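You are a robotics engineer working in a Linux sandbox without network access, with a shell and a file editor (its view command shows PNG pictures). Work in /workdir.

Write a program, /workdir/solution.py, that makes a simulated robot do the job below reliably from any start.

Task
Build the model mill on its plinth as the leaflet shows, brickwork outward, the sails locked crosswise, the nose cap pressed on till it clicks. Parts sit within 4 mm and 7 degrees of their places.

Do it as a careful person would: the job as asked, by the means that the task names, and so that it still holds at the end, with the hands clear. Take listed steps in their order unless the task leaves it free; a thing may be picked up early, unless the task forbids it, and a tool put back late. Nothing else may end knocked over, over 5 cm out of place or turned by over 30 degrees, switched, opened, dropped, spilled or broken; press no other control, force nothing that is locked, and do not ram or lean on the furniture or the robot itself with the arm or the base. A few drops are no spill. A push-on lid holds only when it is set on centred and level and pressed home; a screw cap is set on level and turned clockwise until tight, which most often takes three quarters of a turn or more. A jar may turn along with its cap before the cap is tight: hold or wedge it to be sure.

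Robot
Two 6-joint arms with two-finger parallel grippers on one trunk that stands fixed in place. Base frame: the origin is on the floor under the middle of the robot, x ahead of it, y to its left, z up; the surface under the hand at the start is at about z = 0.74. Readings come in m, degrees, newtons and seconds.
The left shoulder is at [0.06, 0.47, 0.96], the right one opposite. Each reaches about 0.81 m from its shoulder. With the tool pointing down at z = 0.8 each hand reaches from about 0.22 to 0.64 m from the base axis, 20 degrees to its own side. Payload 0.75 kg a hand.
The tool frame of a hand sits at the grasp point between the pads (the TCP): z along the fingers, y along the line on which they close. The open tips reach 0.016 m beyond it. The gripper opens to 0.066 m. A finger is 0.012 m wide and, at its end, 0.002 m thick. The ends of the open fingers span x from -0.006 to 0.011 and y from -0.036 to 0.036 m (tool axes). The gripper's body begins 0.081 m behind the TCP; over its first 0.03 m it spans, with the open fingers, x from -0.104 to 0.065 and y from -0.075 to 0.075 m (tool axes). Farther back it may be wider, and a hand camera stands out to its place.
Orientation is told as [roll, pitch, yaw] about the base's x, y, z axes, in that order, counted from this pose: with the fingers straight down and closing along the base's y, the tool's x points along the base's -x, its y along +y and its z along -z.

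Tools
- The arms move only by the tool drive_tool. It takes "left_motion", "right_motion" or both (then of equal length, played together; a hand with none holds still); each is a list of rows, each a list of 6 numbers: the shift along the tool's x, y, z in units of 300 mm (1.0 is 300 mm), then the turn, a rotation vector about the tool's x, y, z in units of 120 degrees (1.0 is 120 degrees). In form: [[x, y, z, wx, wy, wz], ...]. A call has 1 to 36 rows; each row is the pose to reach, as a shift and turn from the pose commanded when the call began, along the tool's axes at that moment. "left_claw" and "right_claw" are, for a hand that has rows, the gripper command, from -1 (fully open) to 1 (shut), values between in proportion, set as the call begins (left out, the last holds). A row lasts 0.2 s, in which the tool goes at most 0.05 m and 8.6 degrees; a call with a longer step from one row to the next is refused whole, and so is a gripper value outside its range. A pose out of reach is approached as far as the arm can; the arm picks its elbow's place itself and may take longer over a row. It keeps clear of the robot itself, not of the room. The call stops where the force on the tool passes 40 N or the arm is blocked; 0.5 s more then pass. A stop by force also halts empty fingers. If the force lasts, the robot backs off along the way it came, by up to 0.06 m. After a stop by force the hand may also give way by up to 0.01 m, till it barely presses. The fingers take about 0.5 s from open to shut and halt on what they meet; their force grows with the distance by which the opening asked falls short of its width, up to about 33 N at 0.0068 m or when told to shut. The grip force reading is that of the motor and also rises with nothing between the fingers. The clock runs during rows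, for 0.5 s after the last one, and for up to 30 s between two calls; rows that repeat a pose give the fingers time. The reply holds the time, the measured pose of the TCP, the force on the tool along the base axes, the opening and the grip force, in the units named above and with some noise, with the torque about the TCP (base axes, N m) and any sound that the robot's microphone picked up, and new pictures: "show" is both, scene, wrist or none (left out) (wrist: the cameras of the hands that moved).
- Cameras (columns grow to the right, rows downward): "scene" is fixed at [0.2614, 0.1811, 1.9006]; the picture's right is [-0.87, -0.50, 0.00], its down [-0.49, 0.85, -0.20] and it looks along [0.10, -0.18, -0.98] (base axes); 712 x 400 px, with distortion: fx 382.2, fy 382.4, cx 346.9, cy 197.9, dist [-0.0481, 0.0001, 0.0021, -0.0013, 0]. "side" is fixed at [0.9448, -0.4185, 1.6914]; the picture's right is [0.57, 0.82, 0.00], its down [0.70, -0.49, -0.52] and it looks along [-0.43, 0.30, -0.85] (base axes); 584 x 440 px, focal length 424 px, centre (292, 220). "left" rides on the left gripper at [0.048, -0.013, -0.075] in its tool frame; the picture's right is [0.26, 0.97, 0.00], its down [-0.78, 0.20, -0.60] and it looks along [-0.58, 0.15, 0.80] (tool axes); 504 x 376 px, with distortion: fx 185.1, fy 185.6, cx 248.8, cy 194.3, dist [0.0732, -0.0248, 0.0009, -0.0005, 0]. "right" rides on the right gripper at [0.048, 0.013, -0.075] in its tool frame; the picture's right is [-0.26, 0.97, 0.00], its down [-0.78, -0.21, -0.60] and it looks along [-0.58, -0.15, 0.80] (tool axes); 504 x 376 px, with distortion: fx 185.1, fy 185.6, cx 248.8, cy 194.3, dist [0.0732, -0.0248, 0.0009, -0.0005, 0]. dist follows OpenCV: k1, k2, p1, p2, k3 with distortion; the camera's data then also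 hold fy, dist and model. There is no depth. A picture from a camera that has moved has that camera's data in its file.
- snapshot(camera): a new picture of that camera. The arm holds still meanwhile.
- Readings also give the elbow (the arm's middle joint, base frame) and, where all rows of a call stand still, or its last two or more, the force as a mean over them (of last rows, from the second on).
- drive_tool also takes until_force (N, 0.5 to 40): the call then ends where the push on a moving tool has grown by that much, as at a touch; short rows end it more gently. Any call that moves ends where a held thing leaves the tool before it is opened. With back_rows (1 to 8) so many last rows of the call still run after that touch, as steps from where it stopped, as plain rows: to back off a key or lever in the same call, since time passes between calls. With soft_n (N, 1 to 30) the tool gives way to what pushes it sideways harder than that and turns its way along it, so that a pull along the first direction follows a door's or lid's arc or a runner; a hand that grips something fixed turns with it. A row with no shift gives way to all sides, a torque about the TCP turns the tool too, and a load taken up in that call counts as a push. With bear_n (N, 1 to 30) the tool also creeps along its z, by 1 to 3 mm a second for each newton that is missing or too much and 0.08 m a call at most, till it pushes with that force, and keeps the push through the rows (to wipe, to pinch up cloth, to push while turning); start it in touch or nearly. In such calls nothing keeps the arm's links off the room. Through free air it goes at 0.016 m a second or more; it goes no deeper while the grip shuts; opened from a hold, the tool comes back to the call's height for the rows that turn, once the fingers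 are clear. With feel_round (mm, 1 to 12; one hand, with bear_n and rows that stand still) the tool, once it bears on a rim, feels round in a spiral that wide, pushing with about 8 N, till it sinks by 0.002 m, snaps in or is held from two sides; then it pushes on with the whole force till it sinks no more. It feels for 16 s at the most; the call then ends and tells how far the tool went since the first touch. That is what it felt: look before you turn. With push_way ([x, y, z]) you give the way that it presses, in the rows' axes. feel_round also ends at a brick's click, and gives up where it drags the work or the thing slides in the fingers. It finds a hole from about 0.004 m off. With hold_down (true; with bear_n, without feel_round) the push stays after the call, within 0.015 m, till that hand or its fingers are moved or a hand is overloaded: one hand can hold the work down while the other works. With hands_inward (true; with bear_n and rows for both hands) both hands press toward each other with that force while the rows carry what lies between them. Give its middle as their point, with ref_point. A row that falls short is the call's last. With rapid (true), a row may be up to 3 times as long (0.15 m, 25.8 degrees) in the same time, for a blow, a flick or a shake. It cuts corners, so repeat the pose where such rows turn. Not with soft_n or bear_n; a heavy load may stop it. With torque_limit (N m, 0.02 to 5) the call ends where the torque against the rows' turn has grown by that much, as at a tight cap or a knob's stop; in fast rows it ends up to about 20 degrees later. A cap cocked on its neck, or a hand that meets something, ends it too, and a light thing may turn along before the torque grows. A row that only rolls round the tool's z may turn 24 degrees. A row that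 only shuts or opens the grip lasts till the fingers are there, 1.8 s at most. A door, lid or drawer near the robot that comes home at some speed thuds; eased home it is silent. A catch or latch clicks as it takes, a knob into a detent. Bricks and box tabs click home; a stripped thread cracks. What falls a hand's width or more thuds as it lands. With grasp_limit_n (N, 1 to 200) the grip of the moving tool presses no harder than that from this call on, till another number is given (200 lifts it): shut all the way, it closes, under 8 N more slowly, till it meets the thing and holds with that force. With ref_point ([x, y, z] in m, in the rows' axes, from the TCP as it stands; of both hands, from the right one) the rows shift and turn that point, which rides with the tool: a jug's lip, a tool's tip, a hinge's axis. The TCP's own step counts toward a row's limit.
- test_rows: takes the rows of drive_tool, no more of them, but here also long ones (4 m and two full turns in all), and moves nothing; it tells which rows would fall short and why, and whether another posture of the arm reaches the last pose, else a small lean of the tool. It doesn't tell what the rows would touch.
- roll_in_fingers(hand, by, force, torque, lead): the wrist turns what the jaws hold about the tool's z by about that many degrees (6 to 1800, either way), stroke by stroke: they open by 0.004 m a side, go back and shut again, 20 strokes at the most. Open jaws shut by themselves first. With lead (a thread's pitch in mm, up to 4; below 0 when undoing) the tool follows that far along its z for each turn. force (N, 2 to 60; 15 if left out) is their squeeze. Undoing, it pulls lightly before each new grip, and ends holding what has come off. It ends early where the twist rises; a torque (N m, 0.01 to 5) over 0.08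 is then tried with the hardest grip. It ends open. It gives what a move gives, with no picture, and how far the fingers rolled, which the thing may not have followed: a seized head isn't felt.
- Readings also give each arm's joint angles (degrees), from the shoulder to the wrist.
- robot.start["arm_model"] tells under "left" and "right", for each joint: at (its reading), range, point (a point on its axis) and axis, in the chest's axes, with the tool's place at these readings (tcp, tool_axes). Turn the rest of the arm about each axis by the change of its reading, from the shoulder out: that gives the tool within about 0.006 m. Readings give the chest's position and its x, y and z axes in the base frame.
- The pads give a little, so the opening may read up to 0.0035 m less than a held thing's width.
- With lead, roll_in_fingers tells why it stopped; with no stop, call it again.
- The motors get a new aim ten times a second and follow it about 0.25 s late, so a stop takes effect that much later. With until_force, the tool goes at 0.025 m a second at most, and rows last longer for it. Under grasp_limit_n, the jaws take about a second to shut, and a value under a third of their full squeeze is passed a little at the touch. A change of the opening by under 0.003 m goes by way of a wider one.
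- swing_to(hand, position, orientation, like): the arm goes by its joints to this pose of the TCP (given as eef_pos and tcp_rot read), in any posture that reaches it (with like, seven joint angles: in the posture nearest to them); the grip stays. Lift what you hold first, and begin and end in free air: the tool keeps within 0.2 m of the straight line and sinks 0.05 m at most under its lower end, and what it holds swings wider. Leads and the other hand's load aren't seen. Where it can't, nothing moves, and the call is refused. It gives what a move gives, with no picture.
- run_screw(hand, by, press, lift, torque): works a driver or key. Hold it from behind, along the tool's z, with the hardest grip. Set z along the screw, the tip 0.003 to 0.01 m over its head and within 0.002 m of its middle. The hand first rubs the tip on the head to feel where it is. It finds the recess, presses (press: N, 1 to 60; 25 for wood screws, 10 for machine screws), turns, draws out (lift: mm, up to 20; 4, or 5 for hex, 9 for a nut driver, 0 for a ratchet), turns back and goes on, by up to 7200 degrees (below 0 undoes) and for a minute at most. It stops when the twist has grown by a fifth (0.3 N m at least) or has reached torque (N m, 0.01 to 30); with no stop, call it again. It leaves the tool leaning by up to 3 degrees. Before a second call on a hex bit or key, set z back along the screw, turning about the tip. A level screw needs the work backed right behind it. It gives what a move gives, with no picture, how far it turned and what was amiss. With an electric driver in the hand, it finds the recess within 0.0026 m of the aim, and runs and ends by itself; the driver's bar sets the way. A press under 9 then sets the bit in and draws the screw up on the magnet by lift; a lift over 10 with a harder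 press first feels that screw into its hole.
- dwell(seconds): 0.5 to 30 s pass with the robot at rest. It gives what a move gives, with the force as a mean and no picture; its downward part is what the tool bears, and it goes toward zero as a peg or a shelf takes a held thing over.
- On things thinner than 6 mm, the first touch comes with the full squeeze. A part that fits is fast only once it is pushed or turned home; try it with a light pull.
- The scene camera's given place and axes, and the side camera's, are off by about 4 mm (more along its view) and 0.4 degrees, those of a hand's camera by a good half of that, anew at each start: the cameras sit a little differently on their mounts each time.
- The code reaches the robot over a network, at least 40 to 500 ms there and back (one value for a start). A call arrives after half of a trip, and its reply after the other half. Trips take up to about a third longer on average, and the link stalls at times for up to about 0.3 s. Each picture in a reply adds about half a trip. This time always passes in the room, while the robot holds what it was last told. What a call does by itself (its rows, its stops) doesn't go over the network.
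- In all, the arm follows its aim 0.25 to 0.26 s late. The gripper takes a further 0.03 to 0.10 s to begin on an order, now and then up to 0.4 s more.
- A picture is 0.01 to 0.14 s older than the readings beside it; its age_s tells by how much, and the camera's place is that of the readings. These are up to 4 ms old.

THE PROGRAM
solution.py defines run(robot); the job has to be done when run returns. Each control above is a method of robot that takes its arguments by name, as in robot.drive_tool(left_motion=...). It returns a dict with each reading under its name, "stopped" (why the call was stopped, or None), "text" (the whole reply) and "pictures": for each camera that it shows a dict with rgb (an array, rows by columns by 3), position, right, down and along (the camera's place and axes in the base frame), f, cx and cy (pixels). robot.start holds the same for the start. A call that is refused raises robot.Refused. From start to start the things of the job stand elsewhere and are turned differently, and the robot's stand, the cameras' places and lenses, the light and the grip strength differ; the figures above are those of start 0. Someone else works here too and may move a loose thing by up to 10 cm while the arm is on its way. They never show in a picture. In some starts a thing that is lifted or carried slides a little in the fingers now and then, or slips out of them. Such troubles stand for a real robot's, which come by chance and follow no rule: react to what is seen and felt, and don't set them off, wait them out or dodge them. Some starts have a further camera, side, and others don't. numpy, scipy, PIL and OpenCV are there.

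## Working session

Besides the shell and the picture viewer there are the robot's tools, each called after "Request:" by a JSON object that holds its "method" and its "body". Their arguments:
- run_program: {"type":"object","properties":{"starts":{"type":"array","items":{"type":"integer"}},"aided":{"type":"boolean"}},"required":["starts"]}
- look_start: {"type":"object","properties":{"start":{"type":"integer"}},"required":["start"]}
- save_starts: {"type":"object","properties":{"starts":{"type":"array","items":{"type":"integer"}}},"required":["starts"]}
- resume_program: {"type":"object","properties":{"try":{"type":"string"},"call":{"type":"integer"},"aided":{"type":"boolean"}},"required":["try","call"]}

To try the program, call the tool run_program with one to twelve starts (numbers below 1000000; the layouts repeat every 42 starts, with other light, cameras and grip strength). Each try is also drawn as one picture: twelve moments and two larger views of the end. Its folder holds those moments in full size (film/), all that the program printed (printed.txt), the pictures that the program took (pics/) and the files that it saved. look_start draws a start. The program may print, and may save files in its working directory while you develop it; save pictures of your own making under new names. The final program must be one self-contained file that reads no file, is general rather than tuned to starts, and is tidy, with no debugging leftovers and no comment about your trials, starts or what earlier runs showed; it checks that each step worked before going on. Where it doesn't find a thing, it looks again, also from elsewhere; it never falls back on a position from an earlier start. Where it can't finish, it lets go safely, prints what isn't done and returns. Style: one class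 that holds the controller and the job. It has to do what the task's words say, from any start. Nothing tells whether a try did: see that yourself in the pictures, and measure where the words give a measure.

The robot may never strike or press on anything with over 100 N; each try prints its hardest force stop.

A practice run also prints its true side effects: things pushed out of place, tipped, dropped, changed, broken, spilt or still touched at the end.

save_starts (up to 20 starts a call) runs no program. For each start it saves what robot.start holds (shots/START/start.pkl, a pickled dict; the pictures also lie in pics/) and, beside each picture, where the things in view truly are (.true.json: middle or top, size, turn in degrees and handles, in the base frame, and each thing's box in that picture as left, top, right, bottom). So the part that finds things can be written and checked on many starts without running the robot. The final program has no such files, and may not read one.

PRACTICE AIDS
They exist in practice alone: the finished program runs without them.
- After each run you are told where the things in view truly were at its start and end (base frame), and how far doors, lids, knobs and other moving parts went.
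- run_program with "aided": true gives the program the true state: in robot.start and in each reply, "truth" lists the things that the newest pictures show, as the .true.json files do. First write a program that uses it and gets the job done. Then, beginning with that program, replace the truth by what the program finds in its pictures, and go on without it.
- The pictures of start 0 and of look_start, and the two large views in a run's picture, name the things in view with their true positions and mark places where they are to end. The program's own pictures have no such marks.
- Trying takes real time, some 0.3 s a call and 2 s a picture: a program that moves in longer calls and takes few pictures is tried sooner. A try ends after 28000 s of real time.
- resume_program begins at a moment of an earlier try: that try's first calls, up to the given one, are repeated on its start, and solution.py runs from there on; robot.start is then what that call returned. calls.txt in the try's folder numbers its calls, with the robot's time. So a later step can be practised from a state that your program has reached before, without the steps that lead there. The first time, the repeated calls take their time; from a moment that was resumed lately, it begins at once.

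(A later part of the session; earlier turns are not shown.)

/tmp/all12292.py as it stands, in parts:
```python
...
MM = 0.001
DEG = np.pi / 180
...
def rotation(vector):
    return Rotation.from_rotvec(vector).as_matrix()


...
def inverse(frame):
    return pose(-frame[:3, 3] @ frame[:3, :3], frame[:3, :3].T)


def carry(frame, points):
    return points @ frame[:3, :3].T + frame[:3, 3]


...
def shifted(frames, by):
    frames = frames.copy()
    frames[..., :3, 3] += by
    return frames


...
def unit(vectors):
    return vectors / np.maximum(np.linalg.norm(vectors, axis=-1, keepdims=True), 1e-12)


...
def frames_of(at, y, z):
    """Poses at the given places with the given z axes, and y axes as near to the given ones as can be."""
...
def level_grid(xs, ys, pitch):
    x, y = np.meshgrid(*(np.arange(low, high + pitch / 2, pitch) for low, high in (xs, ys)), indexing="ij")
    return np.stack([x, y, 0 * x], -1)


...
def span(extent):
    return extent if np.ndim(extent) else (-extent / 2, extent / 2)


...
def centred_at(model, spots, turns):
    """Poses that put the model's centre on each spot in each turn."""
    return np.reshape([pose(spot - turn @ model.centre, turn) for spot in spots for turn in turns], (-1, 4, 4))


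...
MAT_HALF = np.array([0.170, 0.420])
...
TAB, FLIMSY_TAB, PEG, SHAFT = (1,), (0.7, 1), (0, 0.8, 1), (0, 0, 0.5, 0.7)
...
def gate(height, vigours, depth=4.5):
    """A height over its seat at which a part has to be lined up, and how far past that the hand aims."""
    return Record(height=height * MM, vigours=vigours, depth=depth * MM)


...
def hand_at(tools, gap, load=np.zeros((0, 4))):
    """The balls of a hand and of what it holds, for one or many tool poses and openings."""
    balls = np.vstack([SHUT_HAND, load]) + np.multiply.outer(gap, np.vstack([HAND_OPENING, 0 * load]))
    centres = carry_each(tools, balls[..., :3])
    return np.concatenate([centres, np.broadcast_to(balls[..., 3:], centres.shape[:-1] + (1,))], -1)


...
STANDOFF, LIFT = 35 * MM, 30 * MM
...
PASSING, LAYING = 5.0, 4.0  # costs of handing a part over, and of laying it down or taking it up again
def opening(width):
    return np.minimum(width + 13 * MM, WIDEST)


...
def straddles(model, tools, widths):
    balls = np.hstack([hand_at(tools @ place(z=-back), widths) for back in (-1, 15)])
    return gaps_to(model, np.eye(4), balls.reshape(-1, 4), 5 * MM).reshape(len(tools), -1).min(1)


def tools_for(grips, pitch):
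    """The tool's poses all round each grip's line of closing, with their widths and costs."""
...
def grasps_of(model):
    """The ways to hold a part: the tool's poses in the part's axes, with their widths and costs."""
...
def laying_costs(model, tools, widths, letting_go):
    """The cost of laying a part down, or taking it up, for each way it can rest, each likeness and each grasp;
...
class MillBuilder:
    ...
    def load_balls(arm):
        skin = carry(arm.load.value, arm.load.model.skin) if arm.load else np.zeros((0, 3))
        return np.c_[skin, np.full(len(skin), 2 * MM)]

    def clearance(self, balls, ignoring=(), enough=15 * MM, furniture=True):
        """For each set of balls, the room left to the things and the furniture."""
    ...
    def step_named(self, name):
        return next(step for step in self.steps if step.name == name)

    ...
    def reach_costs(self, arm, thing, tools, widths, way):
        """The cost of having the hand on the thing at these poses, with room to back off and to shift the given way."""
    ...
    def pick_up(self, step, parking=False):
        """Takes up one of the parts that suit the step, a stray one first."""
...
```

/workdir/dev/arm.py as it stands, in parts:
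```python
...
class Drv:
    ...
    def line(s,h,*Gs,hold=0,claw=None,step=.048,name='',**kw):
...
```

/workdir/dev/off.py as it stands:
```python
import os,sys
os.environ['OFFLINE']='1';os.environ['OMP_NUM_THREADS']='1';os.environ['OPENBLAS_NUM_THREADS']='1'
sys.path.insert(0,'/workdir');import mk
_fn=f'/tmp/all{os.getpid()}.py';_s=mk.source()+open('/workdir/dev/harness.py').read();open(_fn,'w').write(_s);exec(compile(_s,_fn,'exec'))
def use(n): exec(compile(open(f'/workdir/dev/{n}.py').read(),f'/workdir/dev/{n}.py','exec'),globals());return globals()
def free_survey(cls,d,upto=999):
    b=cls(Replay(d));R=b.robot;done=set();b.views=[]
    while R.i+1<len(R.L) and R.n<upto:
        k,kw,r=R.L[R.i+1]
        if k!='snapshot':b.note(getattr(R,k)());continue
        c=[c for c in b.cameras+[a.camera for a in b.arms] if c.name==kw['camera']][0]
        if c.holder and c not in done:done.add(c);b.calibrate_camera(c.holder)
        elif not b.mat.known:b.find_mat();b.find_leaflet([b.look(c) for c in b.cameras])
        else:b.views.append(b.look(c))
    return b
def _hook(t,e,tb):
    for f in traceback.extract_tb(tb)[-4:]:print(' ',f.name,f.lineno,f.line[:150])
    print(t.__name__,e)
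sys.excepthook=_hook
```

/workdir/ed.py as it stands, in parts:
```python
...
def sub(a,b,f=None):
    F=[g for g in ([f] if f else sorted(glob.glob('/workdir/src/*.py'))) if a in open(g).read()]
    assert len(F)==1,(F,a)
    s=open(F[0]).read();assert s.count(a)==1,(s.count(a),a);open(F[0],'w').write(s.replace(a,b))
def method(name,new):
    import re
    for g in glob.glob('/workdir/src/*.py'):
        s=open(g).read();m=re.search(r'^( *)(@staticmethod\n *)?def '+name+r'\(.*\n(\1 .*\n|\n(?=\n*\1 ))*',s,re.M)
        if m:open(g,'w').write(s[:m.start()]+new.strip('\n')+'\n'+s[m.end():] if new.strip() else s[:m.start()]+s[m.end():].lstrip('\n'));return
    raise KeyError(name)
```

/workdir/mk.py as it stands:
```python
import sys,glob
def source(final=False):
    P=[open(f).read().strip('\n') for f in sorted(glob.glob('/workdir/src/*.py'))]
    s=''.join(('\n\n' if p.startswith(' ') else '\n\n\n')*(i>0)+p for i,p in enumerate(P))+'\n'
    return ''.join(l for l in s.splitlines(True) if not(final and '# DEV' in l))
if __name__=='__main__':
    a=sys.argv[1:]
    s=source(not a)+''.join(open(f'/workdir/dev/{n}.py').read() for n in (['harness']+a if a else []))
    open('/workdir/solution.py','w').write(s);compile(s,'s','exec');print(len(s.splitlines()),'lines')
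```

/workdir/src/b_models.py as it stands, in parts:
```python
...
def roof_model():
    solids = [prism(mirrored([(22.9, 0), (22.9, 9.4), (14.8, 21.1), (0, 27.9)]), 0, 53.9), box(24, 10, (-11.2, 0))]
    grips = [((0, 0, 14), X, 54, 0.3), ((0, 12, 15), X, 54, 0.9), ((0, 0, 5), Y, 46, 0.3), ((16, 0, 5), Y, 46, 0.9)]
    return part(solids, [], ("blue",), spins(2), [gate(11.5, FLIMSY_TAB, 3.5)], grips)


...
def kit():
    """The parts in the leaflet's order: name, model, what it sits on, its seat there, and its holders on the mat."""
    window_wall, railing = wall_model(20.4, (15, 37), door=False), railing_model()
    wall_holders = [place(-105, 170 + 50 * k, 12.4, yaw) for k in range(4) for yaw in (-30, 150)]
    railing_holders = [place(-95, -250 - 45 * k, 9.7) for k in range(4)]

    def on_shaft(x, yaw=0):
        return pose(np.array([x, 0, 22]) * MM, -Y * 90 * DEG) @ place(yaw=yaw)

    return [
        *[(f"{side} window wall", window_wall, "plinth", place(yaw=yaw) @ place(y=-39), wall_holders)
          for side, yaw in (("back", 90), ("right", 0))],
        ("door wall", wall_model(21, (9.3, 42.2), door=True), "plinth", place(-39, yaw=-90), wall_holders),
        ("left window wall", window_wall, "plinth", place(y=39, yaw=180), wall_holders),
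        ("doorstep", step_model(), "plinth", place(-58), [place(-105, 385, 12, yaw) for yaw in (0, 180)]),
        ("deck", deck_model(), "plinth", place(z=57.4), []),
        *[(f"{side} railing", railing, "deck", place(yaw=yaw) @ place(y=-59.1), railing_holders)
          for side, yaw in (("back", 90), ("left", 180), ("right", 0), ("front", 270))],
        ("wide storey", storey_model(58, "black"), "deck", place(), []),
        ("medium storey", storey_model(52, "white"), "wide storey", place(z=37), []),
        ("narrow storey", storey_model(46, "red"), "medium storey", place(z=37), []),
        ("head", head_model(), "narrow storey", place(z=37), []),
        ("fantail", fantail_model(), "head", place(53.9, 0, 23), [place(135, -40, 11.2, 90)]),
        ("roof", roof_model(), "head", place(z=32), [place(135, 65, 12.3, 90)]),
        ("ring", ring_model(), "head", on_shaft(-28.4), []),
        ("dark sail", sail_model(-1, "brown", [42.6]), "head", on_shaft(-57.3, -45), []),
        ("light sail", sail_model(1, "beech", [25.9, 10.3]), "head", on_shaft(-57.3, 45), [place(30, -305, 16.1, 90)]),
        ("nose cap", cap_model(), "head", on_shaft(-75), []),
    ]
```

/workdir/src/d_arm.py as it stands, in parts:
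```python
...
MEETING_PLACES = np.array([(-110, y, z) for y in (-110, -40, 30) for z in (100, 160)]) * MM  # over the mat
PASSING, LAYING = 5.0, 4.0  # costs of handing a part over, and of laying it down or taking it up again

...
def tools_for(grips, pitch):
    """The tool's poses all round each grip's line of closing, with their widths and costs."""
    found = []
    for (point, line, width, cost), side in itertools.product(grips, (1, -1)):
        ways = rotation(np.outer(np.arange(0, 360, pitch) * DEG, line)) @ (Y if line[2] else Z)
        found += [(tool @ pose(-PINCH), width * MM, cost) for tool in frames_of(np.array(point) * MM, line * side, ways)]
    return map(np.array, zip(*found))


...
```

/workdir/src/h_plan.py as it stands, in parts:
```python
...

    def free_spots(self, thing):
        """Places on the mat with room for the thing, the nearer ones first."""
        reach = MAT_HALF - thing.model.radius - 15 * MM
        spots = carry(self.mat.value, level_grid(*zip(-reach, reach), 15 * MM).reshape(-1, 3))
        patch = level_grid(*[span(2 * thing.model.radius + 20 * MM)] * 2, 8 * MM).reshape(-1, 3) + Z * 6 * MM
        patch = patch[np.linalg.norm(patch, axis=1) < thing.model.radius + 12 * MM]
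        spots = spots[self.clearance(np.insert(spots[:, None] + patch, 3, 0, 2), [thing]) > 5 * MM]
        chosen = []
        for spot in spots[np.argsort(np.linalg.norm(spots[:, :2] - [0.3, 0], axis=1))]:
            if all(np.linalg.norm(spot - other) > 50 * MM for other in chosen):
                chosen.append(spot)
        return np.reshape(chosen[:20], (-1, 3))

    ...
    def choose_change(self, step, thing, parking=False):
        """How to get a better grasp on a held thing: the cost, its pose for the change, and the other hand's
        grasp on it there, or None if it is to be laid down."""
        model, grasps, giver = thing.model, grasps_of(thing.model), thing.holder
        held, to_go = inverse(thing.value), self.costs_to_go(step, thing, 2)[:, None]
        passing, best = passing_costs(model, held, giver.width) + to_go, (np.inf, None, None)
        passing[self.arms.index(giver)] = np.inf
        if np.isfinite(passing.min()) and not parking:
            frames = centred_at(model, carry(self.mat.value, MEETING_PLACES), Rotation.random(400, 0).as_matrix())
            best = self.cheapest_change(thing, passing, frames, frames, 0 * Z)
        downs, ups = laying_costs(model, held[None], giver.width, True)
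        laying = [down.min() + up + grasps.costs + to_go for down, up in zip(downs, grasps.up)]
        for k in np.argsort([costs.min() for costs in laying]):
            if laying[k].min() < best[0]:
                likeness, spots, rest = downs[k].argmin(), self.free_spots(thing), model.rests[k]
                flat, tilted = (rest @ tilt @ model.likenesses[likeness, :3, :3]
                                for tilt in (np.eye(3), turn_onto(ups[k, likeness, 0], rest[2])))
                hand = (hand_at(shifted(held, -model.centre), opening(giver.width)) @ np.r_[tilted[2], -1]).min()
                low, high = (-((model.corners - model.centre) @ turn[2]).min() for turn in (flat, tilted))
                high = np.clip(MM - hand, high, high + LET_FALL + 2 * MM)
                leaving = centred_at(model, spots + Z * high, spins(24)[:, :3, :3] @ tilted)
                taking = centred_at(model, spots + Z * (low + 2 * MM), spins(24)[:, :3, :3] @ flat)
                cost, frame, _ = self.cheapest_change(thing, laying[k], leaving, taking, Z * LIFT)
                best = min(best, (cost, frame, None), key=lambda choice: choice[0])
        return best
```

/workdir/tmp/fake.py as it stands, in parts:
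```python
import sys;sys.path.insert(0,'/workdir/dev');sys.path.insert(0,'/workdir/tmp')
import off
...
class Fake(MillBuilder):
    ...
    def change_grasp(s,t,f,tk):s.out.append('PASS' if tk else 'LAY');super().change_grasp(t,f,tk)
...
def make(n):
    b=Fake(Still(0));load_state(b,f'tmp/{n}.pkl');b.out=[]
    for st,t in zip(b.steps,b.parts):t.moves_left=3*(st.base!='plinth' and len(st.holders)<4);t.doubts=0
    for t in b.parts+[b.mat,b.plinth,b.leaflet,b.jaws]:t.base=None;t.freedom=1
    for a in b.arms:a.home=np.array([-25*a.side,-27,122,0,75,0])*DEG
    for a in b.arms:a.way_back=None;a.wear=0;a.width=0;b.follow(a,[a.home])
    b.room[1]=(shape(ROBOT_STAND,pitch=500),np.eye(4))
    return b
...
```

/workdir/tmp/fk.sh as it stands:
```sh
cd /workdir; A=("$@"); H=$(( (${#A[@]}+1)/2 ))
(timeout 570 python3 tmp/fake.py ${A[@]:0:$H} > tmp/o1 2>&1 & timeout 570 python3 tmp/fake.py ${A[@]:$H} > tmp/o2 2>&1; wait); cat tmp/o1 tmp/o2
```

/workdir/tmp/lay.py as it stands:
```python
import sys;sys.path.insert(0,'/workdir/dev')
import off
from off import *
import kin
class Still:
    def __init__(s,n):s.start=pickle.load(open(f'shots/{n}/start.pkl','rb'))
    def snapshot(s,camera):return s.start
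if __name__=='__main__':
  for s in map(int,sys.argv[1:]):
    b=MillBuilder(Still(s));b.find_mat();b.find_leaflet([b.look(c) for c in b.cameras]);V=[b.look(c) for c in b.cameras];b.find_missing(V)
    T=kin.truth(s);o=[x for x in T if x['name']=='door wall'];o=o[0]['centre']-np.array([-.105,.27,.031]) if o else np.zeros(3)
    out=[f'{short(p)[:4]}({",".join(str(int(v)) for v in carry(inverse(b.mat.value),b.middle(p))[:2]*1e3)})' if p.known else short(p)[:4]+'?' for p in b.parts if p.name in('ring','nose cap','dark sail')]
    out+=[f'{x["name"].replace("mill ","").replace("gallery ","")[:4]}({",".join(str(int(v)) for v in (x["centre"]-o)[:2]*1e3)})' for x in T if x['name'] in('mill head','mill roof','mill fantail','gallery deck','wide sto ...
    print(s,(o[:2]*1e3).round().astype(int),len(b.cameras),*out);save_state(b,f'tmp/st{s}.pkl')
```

```bash
cd /workdir && cat ed.py && python3 - <<'E'
from ed import *
sub('''((16, 0, 5), Y, 46, 0.9)]
''','''((16, 0, 5), Y, 46, 0.9)]
    grips += [((16 * end, -4, 14), unit(np.array([10 * end, 37.7, 14.1])), 41.5, 4) for end in (-1, 1)]
''')
sub('''        ways = rotation(np.outer(np.arange(0, 360, pitch) * DEG, line)) @ (Y if line[2] else Z)
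''','''        first = frames_of(0 * Z, Y if abs(line[2]) > 0.5 else Z, line)[:3, 1]
        ways = rotation(np.outer(np.arange(0, 360, pitch) * DEG, line)) @ first
''')
sub('''[gate(11.5, FLIMSY_TAB, 3.5)], grips)''','''[gate(11.5, FLIMSY_TAB, 3.5)], grips, grip_pitch=10)''')
E
bash tmp/fk.sh sv37 sv36
```

```text
import glob
def sub(a,b,f=None):
    F=[g for g in ([f] if f else sorted(glob.glob('/workdir/src/*.py'))) if a in open(g).read()]
    assert len(F)==1,(F,a)
    s=open(F[0]).read();assert s.count(a)==1,(s.count(a),a);open(F[0],'w').write(s.replace(a,b))
def method(name,new):
    import re
    for g in glob.glob('/workdir/src/*.py'):
        s=open(g).read();m=re.search(r'^( *)(@staticmethod\n *)?def '+name+r'\(.*\n(\1 .*\n|\n(?=\n*\1 ))*',s,re.M)
        if m:open(g,'w').write(s[:m.start()]+new.strip('\n')+'\n'+s[m.end():] if new.strip() else s[:m.start()]+s[m.end():].lstrip('\n'));return
    raise KeyError(name)
sv37 [ 0.5314 -0.0015] fant:r23w40 PARK LAY leftwall:l10w6 PASS backwall:l7w6 fronrail:r12w4 PASS leftrail:r7w4 PASS fant:r18w40 !no grasp !no grasp FAIL roof BRACEr 1.9 1.9 20.8 37s
sv36 [0.4711 0.0424] fant:r19w40 PARK LAY roof:l32sk27w46 PARK LAY door:l13w28 LAY righrail:r7w4 PASS fant:r12w37 BRACEr 1.9 1.9 20.8 37s
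```

```bash
cd /workdir && cat > tmp/roof3.py <<'E'
import sys;sys.path.insert(0,'/workdir/tmp')
from fake import *
n=sys.argv[1]
b=make(n);st=b.step_named('roof');t=b.parts[b.steps.index(st)];m=t.model
T,W,C=tools_for(m.grips[4:],5)
for k,L in enumerate(m.likenesses):
  for arm in b.arms:
    c=b.reach_costs(arm,t,t.value@L@T,W,Z*LIFT)
    for i in np.argsort(c)[:6]:
        if np.isfinite(c[i]):
            ws=np.arange(40,52)*MM;r=straddles(m,np.array([T[i]]*len(ws)),ws)
            d=next(laying_costs(m,T[i][None],W[i:i+1],True))
            print(k,arm.name,i,round(c[i],1),T[i][:3,2].round(2),(r*1e3).round(1),d.ravel().round(1))
g=grasps_of(m);print(len(g.tools),(g.costs==4).sum())
E
python3 tmp/roof3.py sv37;python3 tmp/roof3.py sv36
```

```text
1 left 261 2.9 [-0.62  0.41 -0.66] [-3.2 -2.8 -2.3 -1.8 -1.3 -0.9 -0.4  0.1  0.5  1.   1.5  2. ] [11.8  inf  5.2  inf  4.7  5.4  4.9  4.9  7.1  inf  inf  8.6]
1 left 260 3.3 [-0.55  0.42 -0.72] [-3.3 -2.8 -2.3 -1.9 -1.4 -0.9 -0.5  0.   0.5  0.9  1.4  1.9] [11.8  inf  5.8  inf  4.7  5.4  4.9  4.9  7.3  inf  inf 10.1]
288 0
0 left 259 0.2 [-0.48  0.42 -0.77] [-3.3 -2.9 -2.4 -1.9 -1.4 -1.  -0.5 -0.   0.4  0.9  1.4  1.8] [11.8  inf  5.9  inf  4.6  5.3  4.8  4.8  7.2  inf  inf  inf]
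0 left 260 0.5 [-0.55  0.42 -0.72] [-3.3 -2.8 -2.3 -1.9 -1.4 -0.9 -0.5  0.   0.5  0.9  1.4  1.9] [11.8  inf  5.8  inf  4.7  5.4  4.9  4.9  7.3  inf  inf 10.1]
0 left 258 0.7 [-0.41  0.41 -0.81] [-3.4 -2.9 -2.4 -2.  -1.5 -1.  -0.5 -0.1  0.4  0.9  1.3  1.8] [11.9 37.5  6.1  inf  4.6  5.3  4.8  4.8  7.1  inf  inf  inf]
0 left 261 0.8 [-0.62  0.41 -0.66] [-3.2 -2.8 -2.3 -1.8 -1.3 -0.9 -0.4  0.1  0.5  1.   1.5  2. ] [11.8  inf  5.2  inf  4.7  5.4  4.9  4.9  7.1  inf  inf  8.6]
288 0
```

```bash
cd /workdir && sed -i 's/14.1\])), 41.5, 4)/14.1])), 44.5, 4)/' src/b_models.py && python3 tmp/roof3.py sv37 && bash tmp/fk.sh sv37 sv36
```

```text
1 left 261 2.9 [-0.62  0.41 -0.66] [-3.2 -2.8 -2.3 -1.8 -1.3 -0.9 -0.4  0.1  0.5  1.   1.5  2. ] [11.8  inf  5.2  inf  4.7  5.4  4.9  4.9  7.1  inf  inf  8.6]
1 left 260 3.4 [-0.55  0.42 -0.72] [-3.3 -2.8 -2.3 -1.9 -1.4 -0.9 -0.5  0.   0.5  0.9  1.4  1.9] [11.8  inf  5.8  inf  4.7  5.4  4.9  4.9  7.3  inf  inf 10.1]
306 18
sv37 [ 0.5314 -0.0015] fant:r23w40 PARK LAY roof:l17w44 PARK LAY leftwall:l10w6 PASS backwall:l7w6 fronrail:r12w4 PASS leftrail:r7w4 PASS fant:r18w40 BRACEr 1.9 1.9 20.8 38s
sv36 [0.4711 0.0424] fant:r19w40 PARK LAY roof:l14w44 PARK LAY door:l13w28 LAY righrail:r7w4 PASS fant:r12w37 BRACEr 1.9 1.9 20.8 39s
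```

```bash
cd /workdir && sed -i 's/14.1\])), 44.5, 4)/14.1])), 45, 4)/' src/b_models.py && cat src/f_motion.py && grep -n "def centred_at" -A8 src/*.py && grep -n "def shifted" -A6 src/*.py
```

```text
    # ------------------------------------------------------------ moving

    @staticmethod
    def postures(arm, tools):
        """The joint readings at which the tool truly has these poses."""
        return joints_for(0, inverse(arm.base.value) @ tools @ nudged(np.eye(4), -arm.play.value)) - arm.error

    @staticmethod
    def arm_balls(arm, joints, gap, load=np.zeros((0, 4))):
        frames = [arm.base.value @ frame for frame in joint_frames(0, joints + arm.error)]
        joined = np.stack([frames[k][..., :3, 3] for k in (0, 2, 3)], -2)
        centres = LIMBS[:, :3] @ joined
        limbs = np.concatenate([centres, np.broadcast_to(LIMBS[:, 3:], centres.shape[:-1] + (1,))], -1)
        return np.concatenate([hand_at(frames[-1], gap, load), limbs], -2)

    @staticmethod
    def load_balls(arm):
        skin = carry(arm.load.value, arm.load.model.skin) if arm.load else np.zeros((0, 3))
        return np.c_[skin, np.full(len(skin), 2 * MM)]

    def clearance(self, balls, ignoring=(), enough=15 * MM, furniture=True):
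        """For each set of balls, the room left to the things and the furniture."""
        flat = balls.reshape(-1, 4)
        gaps = np.full(len(flat), enough)
        low, high = (flat[:, :3] - flat[:, 3:]).min(0), (flat[:, :3] + flat[:, 3:]).max(0)
        for model, frame in self.room * furniture + [(thing.model, self.where(thing)) for thing in self.things() if thing not in ignoring]:
            centre = carry(frame, model.centre)
            if np.linalg.norm(centre - np.clip(centre, low, high)) < model.radius + enough:
                gaps = np.minimum(gaps, gaps_to(model, frame, flat, enough))
        return gaps.reshape(balls.shape[:-1]).min(-1)

    def arm_clearance(self, arm, postures, enough=15 * MM):
        """The room that the arm has in these postures, with what it holds and with the other arm where it is."""
        other = self.other(arm)
        balls = self.arm_balls(arm, postures, arm.gap, self.load_balls(arm))
        return np.minimum(self.clearance(balls, [arm.load], enough), least_gap(balls, self.arm_balls(other, other.joints, other.gap)))

    def send(self, arm, aims, **options):
        """Plays commanded poses as rows."""
        poses = [arm.commanded]
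        for aim in aims:
            start, (distance, angle) = poses[-1], apart(poses[-1], aim)
            count = int(max(distance / 0.048, angle / (8.3 * DEG))) + 1
            poses += [nudged(start, twist_between(start, aim) * (k + 1) / count) for k in range(count)]
        poses = poses[1:]
        while poses:
            rows = [twist_between(arm.commanded, aim) / spread(300, 120) for aim in poses[:36]]
            rows = list(itertools.takewhile(lambda row: np.abs(row).max() < 1, rows))
            reply = self.robot.drive_tool(**{f"{arm.name}_motion": np.array(rows).tolist()}, **options)
            arm.commanded, poses = poses[len(rows) - 1], poses[len(rows):]
            self.check_move(reply, [arm])

    def check_move(self, reply, arms):
        """Takes the readings, and makes sure that the move ran to its end and nothing was lost on the way."""
        self.note(reply)
        mishap = reply["stopped"] or "out of reach" in reply["text"] and "a pose was out of reach"
        for arm in arms if mishap else ():
            arm.commanded, arm.lost_aim = arm.reading if reply["stopped"] else self.aim_for(arm, arm.joints), True
        for arm, thing in [(arm, arm.load) for arm in arms if arm.load and arm.gap < EMPTY_GAP]:
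            self.hand_to(thing, None)
            thing.known, mishap = False, f"the {thing.name} left the {arm.name} hand"
        if mishap:
            raise Trouble(mishap)

    @staticmethod
    def aim_for(arm, posture, way=0, force=np.zeros(3)):
        """The pose to command for a posture: it makes up for the droop, leads each joint by its friction
        the way it is to turn, and adds what presses the tool with the given force."""
        frames = joint_frames(arm.shoulder, posture)
        torques = weight_torques(frames)
        friction = np.array([0.25, 0.22 + 0.077 * abs(torques[1]), 0.48, 0.15, 0.15, 0.3]) * DEG
        pressing = GIVE * (force @ frames[-1][:3, :3] @ tool_rates(frames)[:3])
        aim = posture - DROOP * torques + friction * way + pressing + arm.bias
        return joint_frames(arm.shoulder, np.minimum(aim, FARTHEST_AIM))[-1]

    def follow(self, arm, postures, forces=np.zeros(3)):
        """Goes through the postures, pushing with the given forces, and comes to rest in the last."""
        if not np.isfinite(postures).all():
            raise Trouble(f"the {arm.name} arm does not reach that far")
        ways = np.clip(np.diff(postures, axis=0, prepend=[arm.joints]) / (0.04 * DEG), -1, 1)
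        aims = [self.aim_for(arm, *row) for row in zip(postures, ways, np.broadcast_to(forces, (len(ways), 3)))]
        self.send(arm, aims + [aims[-1], self.aim_for(arm, postures[-1])])

    def glide(self, arm, goal, step=15 * MM):
        """Moves the tool in a straight line."""
        (distance, angle), twist = apart(arm.tool, goal), twist_between(arm.tool, goal)
        count = int(max(distance / step, angle / (5 * DEG))) + 1
        self.follow(arm, self.postures(arm, np.array([nudged(arm.tool, twist * (k + 1) / count) for k in range(count)])))

    def rub(self, arm, tools, axis, vigour, pull=np.zeros(3)):
        """Goes through the poses, swaying to and fro across the axis."""
        sideways, outward, _ = frames_of(0 * Z, tools[0, :3, 3] - arm.shoulder, axis)[:3, :3].T
        waves = np.sin(np.outer(np.arange(len(tools)), (1, 1.6)) + self.random.uniform(0, 2 * np.pi, 2))
        waves[-1] = 0
        ways = vigour * waves @ [outward, sideways]
        self.follow(arm, self.postures(arm, shifted(tools, 1.6 * MM * ways)), 0.7 * ways + pull)

    def settle(self, arm, goal, within, lenient=np.zeros(3)):
        """Brings the tool to a pose through free air, learning by how much each joint misses its aim.
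        A miss counts less along the lenient direction."""
        for _ in range(4):
            miss = carry(goal, PINCH) - carry(arm.tool, PINCH)
            if np.linalg.norm(miss - 0.7 * lenient * (miss @ lenient)) < within and apart(arm.tool, goal)[1] < within / 0.05:
                break
            self.glide(arm, goal)
            arm.bias = np.clip(arm.bias + 0.2 * (self.postures(arm, goal) - arm.joints), -DEG, DEG)

    def regain_aim(self, arm):
        """Rows count from the commanded pose, which a stop leaves unsure; a swing to the spot sets it anew."""
        aim = self.aim_for(arm, arm.joints)
        turn = Rotation.from_matrix(aim[:3, :3] @ POINTING_DOWN).as_euler("xyz", degrees=True)
        try:
            self.note(self.robot.swing_to(hand=arm.name, position=aim[:3, 3].tolist(), orientation=turn.tolist()))
            arm.commanded, arm.lost_aim = aim, False
        except self.robot.Refused:
            arm.lost_aim = True

    def set_gap(self, arm, gap, **options):
        if gap < WIDEST or arm.gap < WIDEST - MM:
            options[f"{arm.name}_claw"] = float(np.clip(1 - 2 * gap / WIDEST, -1, 1))
            self.send(arm, [arm.commanded], **options)

    @staticmethod
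    def path_through(corners, step, turn):
        """Postures along straight lines between postures, so close that the tool shifts and turns by no more than given."""
        path = []
        for start, end in zip(corners, corners[1:]):
            tools = joint_frames(0, np.linspace(start, end, 5))[-1]
            count = int(4 * np.max([np.divide(apart(a, b), (step, turn)) for a, b in zip(tools, tools[1:])])) + 1
            path += list(np.linspace(start, end, max(count, int(np.abs(end - start).max() / (2 * turn)) + 1) + 1)[1:])

    def detours(self, arm, paths):
        """Ways to prolong one of the paths: raising the arm, drawing the hand back, then whatever chance offers."""
        def raised(posture, degrees):
            return posture - np.eye(6)[1] * degrees * DEG

        def drawn(posture, shift):
            return joints_for(0, joint_frames(0, posture)[-1] @ pose(shift))

        yield from ((paths[0], raised(paths[0][0], degrees)) for degrees in (4, 12))
        yield paths[0], drawn(paths[0][0], -Z * 45 * MM)
        yield paths[-1], raised(paths[-1][-1], 15)
        while True:
            path = paths[self.random.integers(len(paths))]
            yield path, np.r_[arm.home[:3], path[-1][3:]]
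            yield path, drawn(path[-1], self.random.normal(-15 * Z, 30) * MM)
            yield path, raised(path[-1], 5) + self.random.normal(0, [6, 6, 12, 12, 15, 25]) * DEG

    def route(self, arm, goal):
        """Corners of a free path to a posture, or None; near its ends it may be as close to things as they are."""
        ends = np.array([arm.joints, goal])
        places, rooms = joint_frames(0, ends)[-1][:, :3, 3], self.arm_clearance(arm, ends)
        rooms = np.minimum(rooms - 2 * MM, 0.55 * rooms)

        def is_free(*corners):
            path = self.path_through(corners, 8 * MM, 4 * DEG)
            ramps = rooms + 0.15 * np.linalg.norm(joint_frames(0, path)[-1][:, None, :3, 3] - places, axis=2)
            return (self.arm_clearance(arm, path) > np.minimum(ramps.min(1), 12 * MM)).all()

        if is_free(*ends):
            return list(ends)
        trees = [[[end]] for end in ends]
        growths = [self.detours(arm, tree) for tree in trees]
        for side in (0, 1) * 80:
            path, via = next(growths[side])
            via = np.clip(via, LOWEST, HIGHEST)
            if np.isfinite(via).all() and is_free(path[-1], via):
                trees[side].append(path + [via])
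                for mate in trees[1 - side][-3:]:
                    if is_free(via, mate[-1]):
                        return (path + [via] + mate[::-1])[::1 - 2 * side]
        return None

    def travel(self, arm, goal, may_ask=True):
        """Goes to a posture on a free path; the other arm may be asked to make way."""
        other = self.other(arm)
        if not np.isfinite(goal).all():
            raise Trouble(f"the {arm.name} arm does not reach that far")
        room = least_gap(self.arm_balls(arm, goal, arm.gap), self.arm_balls(other, other.joints, other.gap))
        corners = room > 0 and self.route(arm, goal)
        if not corners and may_ask and not other.load:
            self.go_home(other)
            corners = self.route(arm, goal)
        if not corners:
            raise Trouble(f"the {arm.name} arm has no free way")
        self.take_route(arm, corners)

    def take_route(self, arm, corners):
        path = np.vstack([arm.joints, self.path_through(corners, 28 * MM if arm.load else 38 * MM, 7 * DEG)])
        self.follow(arm, np.vstack([path[:2].mean(0), path[1:-1], 0.3 * path[-2] + 0.7 * path[-1], path[-1]]))
        arm.bias = arm.bias * 0.6
        if arm.load:
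            self.unsettle(arm.load, spread(0.6, 1.5))
        if arm.lost_aim and self.arm_clearance(arm, arm.joints) > 10 * MM:
            self.regain_aim(arm)

    def go_home(self, arm):
        if np.abs(arm.joints - arm.home)[:3].max() > 5 * DEG:
            self.travel(arm, np.r_[arm.home[:5], np.clip(arm.joints[5], -1.5, 1.5)], may_ask=False)

    def face(self, arm, point, distances, dislike, clear_of=None):
        """Points the hand's camera at a point; `dislike` prices the directions from there to the camera."""
        slopes, bearings, rolls, distances = (grid.ravel()[:, None] for grid in np.meshgrid(
            np.arange(5, 90, 16) * DEG, np.arange(0, 360, 20) * DEG, np.arange(0, 360, 45) * DEG, distances))
        level = np.cos(bearings) * X + np.sin(bearings) * Y
        back, across = np.cos(slopes) * level + np.sin(slopes) * Z, np.cross(Z, level)
        tools = frames_of(point + back * distances, across * np.cos(rolls) + np.cross(back, across) * np.sin(rolls), -back)
        tools = shifted(tools, tools[:, :3, 0] * (0.25 * distances - 25 * MM))
        postures, eyes = self.postures(arm, tools), (tools @ arm.camera.value)[:, :3, 3]
        costs = posture_cost(postures) + np.abs(postures - arm.joints) @ EFFORT + dislike(unit(eyes - point)) + 15 * distances[:, 0]
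        order = np.argsort(costs + self.failures * self.random.random(len(costs)))[:np.isfinite(costs).sum()]
        for batch in np.array_split(order, len(order) // 60 + 1)[:12] if len(order) else ():
            fine = self.arm_clearance(arm, postures[batch]) > 12 * MM
            if clear_of is not None:
                fine &= least_gap(self.arm_balls(arm, postures[batch], arm.gap), clear_of) > 20 * MM
            for k in batch[fine][:8]:
                near = [point + unit(eyes[k] - point) * 25 * MM]
                hidden = any(hides(thing.model, thing.value, eyes[k], np.array(near))[0] for thing in self.things() if not thing.holder)
                corners = not hidden and self.route(arm, postures[k])
                if corners:
                    self.take_route(arm, corners)
                    return True
        return False
src/a_geometry.py:269:def centred_at(model, spots, turns):
src/a_geometry.py-270-    """Poses that put the model's centre on each spot in each turn."""
src/a_geometry.py-271-    return np.reshape([pose(spot - turn @ model.centre, turn) for spot in spots for turn in turns], (-1, 4, 4))
src/a_geometry.py-272-
src/a_geometry.py-273-
src/a_geometry.py-274-def top_of(model, frame, points, ceiling):
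src/a_geometry.py-275-    """The height of the model over each point's place, leaving out what hangs above the ceiling."""
src/a_geometry.py-276-    planes = model.planes @ inverse(frame)
src/a_geometry.py-277-    slopes = np.where(np.abs(planes[..., 2]) < 1e-6, 1e-6, planes[..., 2])
src/a_geometry.py:54:def shifted(frames, by):
src/a_geometry.py-55-    frames = frames.copy()
src/a_geometry.py-56-    frames[..., :3, 3] += by
src/a_geometry.py-57-    return frames
src/a_geometry.py-58-
src/a_geometry.py-59-
src/a_geometry.py-60-def nudged(frame, twist):
```

```bash
cd /workdir && python3 - <<'E'
from ed import *
method('free_spots','''
    def free_spots(self, thing, radius):
        """Places on the mat with so much room round them, the nearer ones first."""
        reach = MAT_HALF - radius - 15 * MM
        spots = carry(self.mat.value, level_grid(*zip(-reach, reach), 15 * MM).reshape(-1, 3))
        patch = level_grid(*[span(2 * radius + 20 * MM)] * 2, 8 * MM).reshape(-1, 3) + Z * 6 * MM
        patch = patch[np.linalg.norm(patch, axis=1) < radius + 12 * MM]
        spots = spots[self.clearance(np.insert(spots[:, None] + patch, 3, 0, 2), [thing]) > 5 * MM]
        chosen = []
        for spot in spots[np.argsort(np.linalg.norm(spots[:, :2] - [0.3, 0], axis=1))]:
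            if all(np.linalg.norm(spot - other) > 50 * MM for other in chosen):
                chosen.append(spot)
        return np.reshape(chosen[:20], (-1, 3))

    def lowest_release(self, thing):
        """For a part that cannot be laid down as it is held: the pose over the mat from which it has least far to fall."""
        arm, corners = thing.holder, np.insert(carry(thing.value, thing.model.corners), 3, 2 * MM, 1)
        tools = centred_at(thing.model, self.free_spots(thing, 35 * MM), ANY_TURNS) @ inverse(thing.value)
        lifts = self.mat.value[2, 3] + MM - (hand_at(tools, opening(arm.width), corners) @ [0, 0, 1, -1]).min(-1)
        tools = shifted(tools, np.outer(lifts, Z))
        costs = 99 + lifts / (3 * MM) + self.reach_costs(arm, thing, tools, arm.width, Z * LIFT)
        for k in np.argsort(costs)[:np.isfinite(costs).sum()]:
            if self.clearance(hand_at(tools[k], arm.width, self.load_balls(arm)), [thing]) > -MM:
                return costs[k], tools[k] @ thing.value, None
        return np.inf, None, None
''')
sub("self.free_spots(thing), model.rests[k]","self.free_spots(thing, model.radius), model.rests[k]")
sub("Rotation.random(400, 0).as_matrix())","ANY_TURNS)")
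sub('''                best = min(best, (cost, frame, None), key=lambda choice: choice[0])
        return best''','''                best = min(best, (cost, frame, None), key=lambda choice: choice[0])
        return best if np.isfinite(best[0]) else self.lowest_release(thing)''')
sub("PASSING, LAYING = ","ANY_TURNS = Rotation.random(400, 0).as_matrix()\nPASSING, LAYING = ")
E
grep -n "free_spots\|Rotation.random" src/*.py dev/*.py | head; cat > tmp/rel.py <<'E'
import sys;sys.path.insert(0,'/workdir/tmp')
from fake import *
for name in ('deck','dark sail','back window wall','fantail','ring','head'):
    b=make(sys.argv[1]);st=b.step_named(name)
    t=b.pick_up(st);t0=time.time();c,f,_=b.lowest_release(t)
    print(name,round(c,1),f is not None and ((carry(f,t.model.corners)[:,2].min()-b.mat.value[2,3])*1e3,f[2,:3].round(2)),round(time.time()-t0,1))
    b.change_grasp(t,f,None)
E
python3 tmp/rel.py sv37
```

```text
src/d_arm.py:131:ANY_TURNS = Rotation.random(400, 0).as_matrix()
src/h_plan.py:117:    def free_spots(self, thing, radius):
src/h_plan.py:133:        tools = centred_at(thing.model, self.free_spots(thing, 35 * MM), ANY_TURNS) @ inverse(thing.value)
src/h_plan.py:170:                likeness, spots, rest = downs[k].argmin(), self.free_spots(thing, model.radius), model.rests[k]
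deck 108.7 (np.float64(3.0000000000000027), array([0.16, 0.06, 0.98])) 1.2
dark sail 104.0 (np.float64(3.0000000000000027), array([ 0.03, -0.01,  1.  ])) 0.7
back window wall 108.5 (np.float64(3.0000000000000027), array([ 0.04, -0.71,  0.71])) 0.4
fantail 104.2 (np.float64(3.0000000000000027), array([-0.24,  0.91,  0.34])) 0.7
ring 101.9 (np.float64(2.9999999999998916), array([ 0.03, -0.01,  1.  ])) 0.6
head 107.1 (np.float64(3.0000000000000027), array([0.03, 0.11, 0.99])) 0.9
```

```bash
cd /workdir && cat dev/devcls.py dev/exp_full.py dev/harness.py
```

```text
def short(t): return ''.join(w[:4] for w in t.name.replace('window ','').split())
def vec(v): return '['+' '.join(f'{x:.1f}' for x in v)+']'
class Dev(MillBuilder):
    limit=2500
    def say(s,*a): log(f'[{s.robot.n} t{s.robot.t:.0f} c{time.process_time():.0f}]',*a)
    def study(s,v,*f,**k):
        v=super().study(v,*f,**k);s.say('  look',v.camera.name[0],' '.join(f'{short(t)}:{x:.2f}'.replace('0.','.') for t,x in v.scores.items() if t in f or x<SURE or t is s.mat))
        if not os.environ.get('OFFLINE') and (f or not hasattr(v,'saved')):
            v.saved=1;os.makedirs('ov',exist_ok=True);cv2.imwrite(f'ov/{v.n:04d}.jpg',overlay(s,v,2,set(v.scores)|set(f)))
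        return v
    def snapshot(s,c):
        v=super().snapshot(c);v.n=s.robot.n;return v
    def note(s,r): s.last=r;super().note(r)
    def report(s,w,k):
        if w[:6]=='pushed':s.vig=w[7:10];s.pushed=mmdeg(twist_between(k.seat,k.arm.tool@inverse(k.grip)))[:3];return
        a=k.thing.holder;o=[w,vec(mmdeg(s.misfit(k.step,k.thing)))]
        if w=='saw':o+=['v'+s.vig,vec(s.pushed)]
        if w!='lined':o+=['base',vec(mmdeg(twist_between(s.base0,s.built[k.step.base].value)))]
        if w[:2]=='sq':
            b=s.other(a);o=[w,vec(mmdeg(twist_between(k.seat,s.where(k.thing)))),'brace',vec((b.tool-s.braced)[:3,3]*1e3),'F',vec(s.last[a.name+'_wrist_force']),vec(s.last[b.name+'_wrist_force'])]
        s.say(' ',*o)
    def brace(s,a): super().brace(a);s.braced=a.tool;s.say(f' braced cost {s.brace_costs.min():.1f} gap',f'{a.gap*1e3:.1f}',vec(a.joints/DEG))
    def fit(s,step,t):
        s.base0=s.built[step.base].value;save_state(s,f'state{s.robot.n:04d}.pkl');s.say(' fit',step.name,t.holder.name,vec(s.postures(t.holder,s.seat(step)@inverse(t.value))/DEG));super().fit(step,t)
    def inspect(s,t):
        try:super().inspect(t)
        finally:
            if hasattr(s,'inspected'):s.say(' inspect',t.name,f'{s.inspected[0]:.2f}',vec(mmdeg(twist_between(s.inspected[2],t.value))),'at',s.spot(t));del s.inspected
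    def spot(s,t): return vec(carry(inverse(s.mat.value),s.middle(t))*1e3)+' up '+vec(s.where(t)[2,:3])
    def take(s,arm,t,g):
        s.say(' take',arm.name,t.name,f'cost {s.plan_cost[0]:.1f} w {g[1]*1e3:.0f} slant {g[2]/DEG:.0f} at',vec(carry(g[0],PINCH)*1e3),'dir',vec(g[0][:3,2]))
        try:super().take(arm,t,g)
        finally:s.say(' took gap',f'{getattr(s,"gripped",0)*1e3:.1f} {arm.gap*1e3:.1f}',vec(mmdeg(twist_between(g[0]@pose(PINCH),inverse(t.value)@pose(PINCH)))) if t.holder is arm else '')
    def add(s,step):
        if s.robot.t>s.limit:raise TimeoutError('limit')
        s.say('STEP',step.name);save_state(s,f'state{s.robot.n:04d}.pkl');super().add(step);s.say('DONE',step.name,vec(mmdeg(twist_between(s.drawn_place(step),s.built[step.name].value))))
    def change_grasp(s,t,f,tk): s.say(' change','pass' if tk else 'lay',vec(carry(inverse(s.mat.value),f[:3,3])*1e3),'up',vec(f[2,:3]));super().change_grasp(t,f,tk)
    def recover(s,t): s.say('TROUBLE',t,'/'.join(f.name for f in traceback.extract_tb(t.__traceback__)[3:]));o=sys.stdout;sys.stdout=None;super().recover(t);sys.stdout=o
    def search(s,t):
        s.say(' search',t.name);save_state(s,f'state{s.robot.n:04d}.pkl');super().search(t);s.say(' found',f'{t.score:.2f}',s.spot(t))
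    def survey(s):
        super().survey();s.say('SURVEY',' '.join(f'{short(t)}:{t.score:.2f}'+'?'*(not t.known) for t in s.parts if t.score<.7))
def guarded(b,f):
    try:f()
    except TimeoutError:print('TIME')
    except Exception:log(traceback.format_exc());print('EXC',traceback.format_exc()[-300:])
    b.say('END',len(b.built)-1,list(b.built)[-1],resource.getrusage(0).ru_maxrss//1024)
def run(robot):
    b=Dev(Rec(robot));guarded(b,b.build)
import pickle,time,os,sys,gzip,resource,traceback
np.set_printoptions(precision=2,suppress=True,linewidth=170)
cv2.setNumThreads(1)
LOGF=None
def log(*a):
    global LOGF
    if LOGF is None: LOGF=sys.stdout if os.environ.get('OFFLINE') else open('log.txt','w',buffering=1)
    print(*a,file=LOGF)
def mmdeg(t): return (t/spread(1,1)).round(1)
class Rec:
    def __init__(s,r):
        s.r=r;s.start=r.start;s.Refused=r.Refused;s.n=0;s.t=0;s.truth={};s.f=open('calls.pkl','wb');s.save('start',{},r.start)
    def save(s,k,kw,r):
        if isinstance(r,dict):
            s.t=r.get('time',s.t);r=dict(r);r['pictures']={c:{**p,'rgb':cv2.imencode('.png',np.asarray(p['rgb'],np.uint8),[cv2.IMWRITE_PNG_COMPRESSION,1])[1]} for c,p in (r.get('pictures') or {}).items()}
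            for l in r.get('text','').split('\n'):
                if any(w in l for w in('sound','click','thud','heard')): log('   SOUND',s.n,l)
        pickle.dump((k,kw,r),s.f);s.f.flush()
    def __getattr__(s,k):
        def call(**kw):
            try:r=getattr(s.r,k)(**kw)
            except s.Refused as e:s.save(k,kw,str(e));log('REFUSED',k,e);raise
            s.n+=1;s.save(k,kw,r);return r
        return call
def load_calls(d):
    L=[];f=open(d+'/calls.pkl','rb')
    while True:
        try:L.append(pickle.load(f))
        except Exception:return L
def unpack(r): return {**r,'pictures':{c:{**p,'rgb':cv2.imdecode(p['rgb'],1)} for c,p in r['pictures'].items()}}
class Diverged(BaseException):pass
class Replay:
    class Refused(Exception):pass
    def __init__(s,d,n=0):
        s.L=[c for c in load_calls(d)];s.start=unpack(s.L[0][2]);s.n=n;s.t=0
        s.i=[i for i,c in enumerate(s.L) if isinstance(c[2],dict)][n]
    def __getattr__(s,k):
        def call(**kw):
            s.i+=1
            if s.i>=len(s.L):raise Diverged('end')
            k0,kw0,r=s.L[s.i]
            if k0!=k or kw0.get('camera')!=kw.get('camera'):raise Diverged(f'call {s.n+1}: {k} {kw.get("camera")} vs {k0} {kw0.get("camera")}')
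            if isinstance(r,str):raise s.Refused(r)
            s.n+=1;s.t=r.get('time',s.t);return unpack(r)
        return call
class Pk(pickle.Pickler):
    def persistent_id(s,o):
        if o is Record:return 'Record'
        if isinstance(o,Record) and id(o) in s.models:return s.models[id(o)]
def model_table(b):
    T={t.name:t.model for t in(b.mat,b.plinth,b.leaflet)};T.update({s.name:s.model for s in b.steps});T.update(f0=b.fingers[0],f1=b.fingers[1]);return T
def save_state(b,fn,**more):
    with open(fn,'wb') as f:
        p=Pk(f,2);p.models={id(m):n for n,m in model_table(b).items()};p.dump({**{k:v for k,v in vars(b).items() if k not in('robot','steps','views')},**more})
def load_state(b,fn):
    T=model_table(b);T['Record']=Record;u=pickle.Unpickler(open(fn,'rb'));u.persistent_load=lambda k:T[k];vars(b).update(u.load())
def slim(v): return Record(**{**vars(v),'image':None,'distances':None,'tints':{}})
def overlay(b,v,sc=2,only=None,crop=None):
    o=cv2.resize((255*(v.rgb[...,::-1]/255)**.75).astype(np.uint8),None,fx=sc,fy=sc,interpolation=cv2.INTER_CUBIC)
    for t in b.things() if only is None else only:
        _,f,bl=b.sight(v,b.where(t),t);e=visible_edges(v,t.model,f,bl,2000)
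        for p,ol in zip(e.pixels,e.outline):cv2.circle(o,tuple(np.rint(((p+.5)*sc-.5)*16).astype(int).tolist()),12,(255,0,255) if ol else (255,255,0),-1,cv2.LINE_AA,4)
    if crop is not None:
        c=project(v,carry(inverse(v.pose),crop[0]));w,h=crop[1:];x,y=np.clip(c-[w,h],0,v.size-[2*w,2*h]);o=o[int(y*sc):int(y*sc)+int(2*h*sc),int(x*sc):int(x*sc)+int(2*w*sc)]
    return o
def montage(I,cols,out):
    h=max(i.shape[0] for i in I);w=max(i.shape[1] for i in I);O=np.zeros((h*((len(I)+cols-1)//cols),w*cols,3),np.uint8)
    for k,i in enumerate(I):O[k//cols*h:k//cols*h+i.shape[0],k%cols*w:k%cols*w+i.shape[1]]=i
    cv2.imwrite(out,O)
def short(t): return ''.join(w[:4] for w in t.name.replace('window ','').split())
```

```bash
cd /workdir && bash tmp/fk.sh sv37 sv0 && python3 mk.py devcls exp_full && rm -rf tmp/src_run025 && cp -r src tmp/src_run025 && df -h /workdir | tail -1
```

```text
sv37 [ 0.5314 -0.0015] fant:r23w40 PARK LAY roof:l17w45 PARK LAY leftwall:l10w6 PASS backwall:l7w6 fronrail:r12w4 PASS leftrail:r7w4 PASS fant:r18w40 BRACEr 1.9 1.9 20.8 40s
sv0 [ 0.528  -0.0034] fant:r22w40 PARK LAY nosecap:r31sk18w18 PARK LAY leftwall:l10w6 PASS backwall:l6w6 door:l11w28 LAY fronrail:r13w4 PASS leftrail:r7w4 PASS fant:l18w40 roof:l12w45 PASS darksail:r7sk-27w16 BRACEr 1.9 1.9 20.8 47s
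2491 lines
/dev/vda        252G   14G   68G  17% /
```

```bash
cd /workdir && sed -i 's/14.1\])), 45, 4)/14.1])), 45, 10)/' src/b_models.py && bash tmp/fk.sh sv37 sv0 sv36 sv10 && python3 mk.py devcls exp_full && rm -rf tmp/src_run025 && cp -r src tmp/src_run025
```

```text
sv37 [ 0.5314 -0.0015] fant:r23w40 PARK LAY roof:l23w45 PARK LAY leftwall:l10w6 PASS backwall:l7w6 fronrail:r12w4 PASS leftrail:r7w4 PASS fant:r18w40 BRACEr 1.9 1.9 20.8 41s
sv0 [ 0.528  -0.0034] fant:r22w40 PARK LAY roof:l13sk9w54 PARK LAY leftwall:l10w6 PASS nosecap:r31sk18w18 PARK LAY backwall:l7w6 door:l11w28 LAY fronrail:r13w4 PASS leftrail:r7w4 PASS fant:l18w40 darksail:r7sk-27w16 BRACEr 1.9 1.9 20.8 54s
sv36 [0.4711 0.0424] fant:r19w40 PARK LAY roof:l20w45 PARK LAY door:l13w28 LAY righrail:r7w4 PASS fant:r12w37 BRACEr 1.9 1.9 20.8 46s
sv10 [ 0.5288 -0.0008] fant:r19w40 PARK LAY roof:l17w54 PARK LAY righwall:l9w6 PASS leftwall:l9w6 PASS doorwall:l8sk-9w6 backrail:r12w4 fronrail:r7w4 PASS fant:r13w37 BRACEr 1.9 1.9 20.8 46s
2491 lines
```

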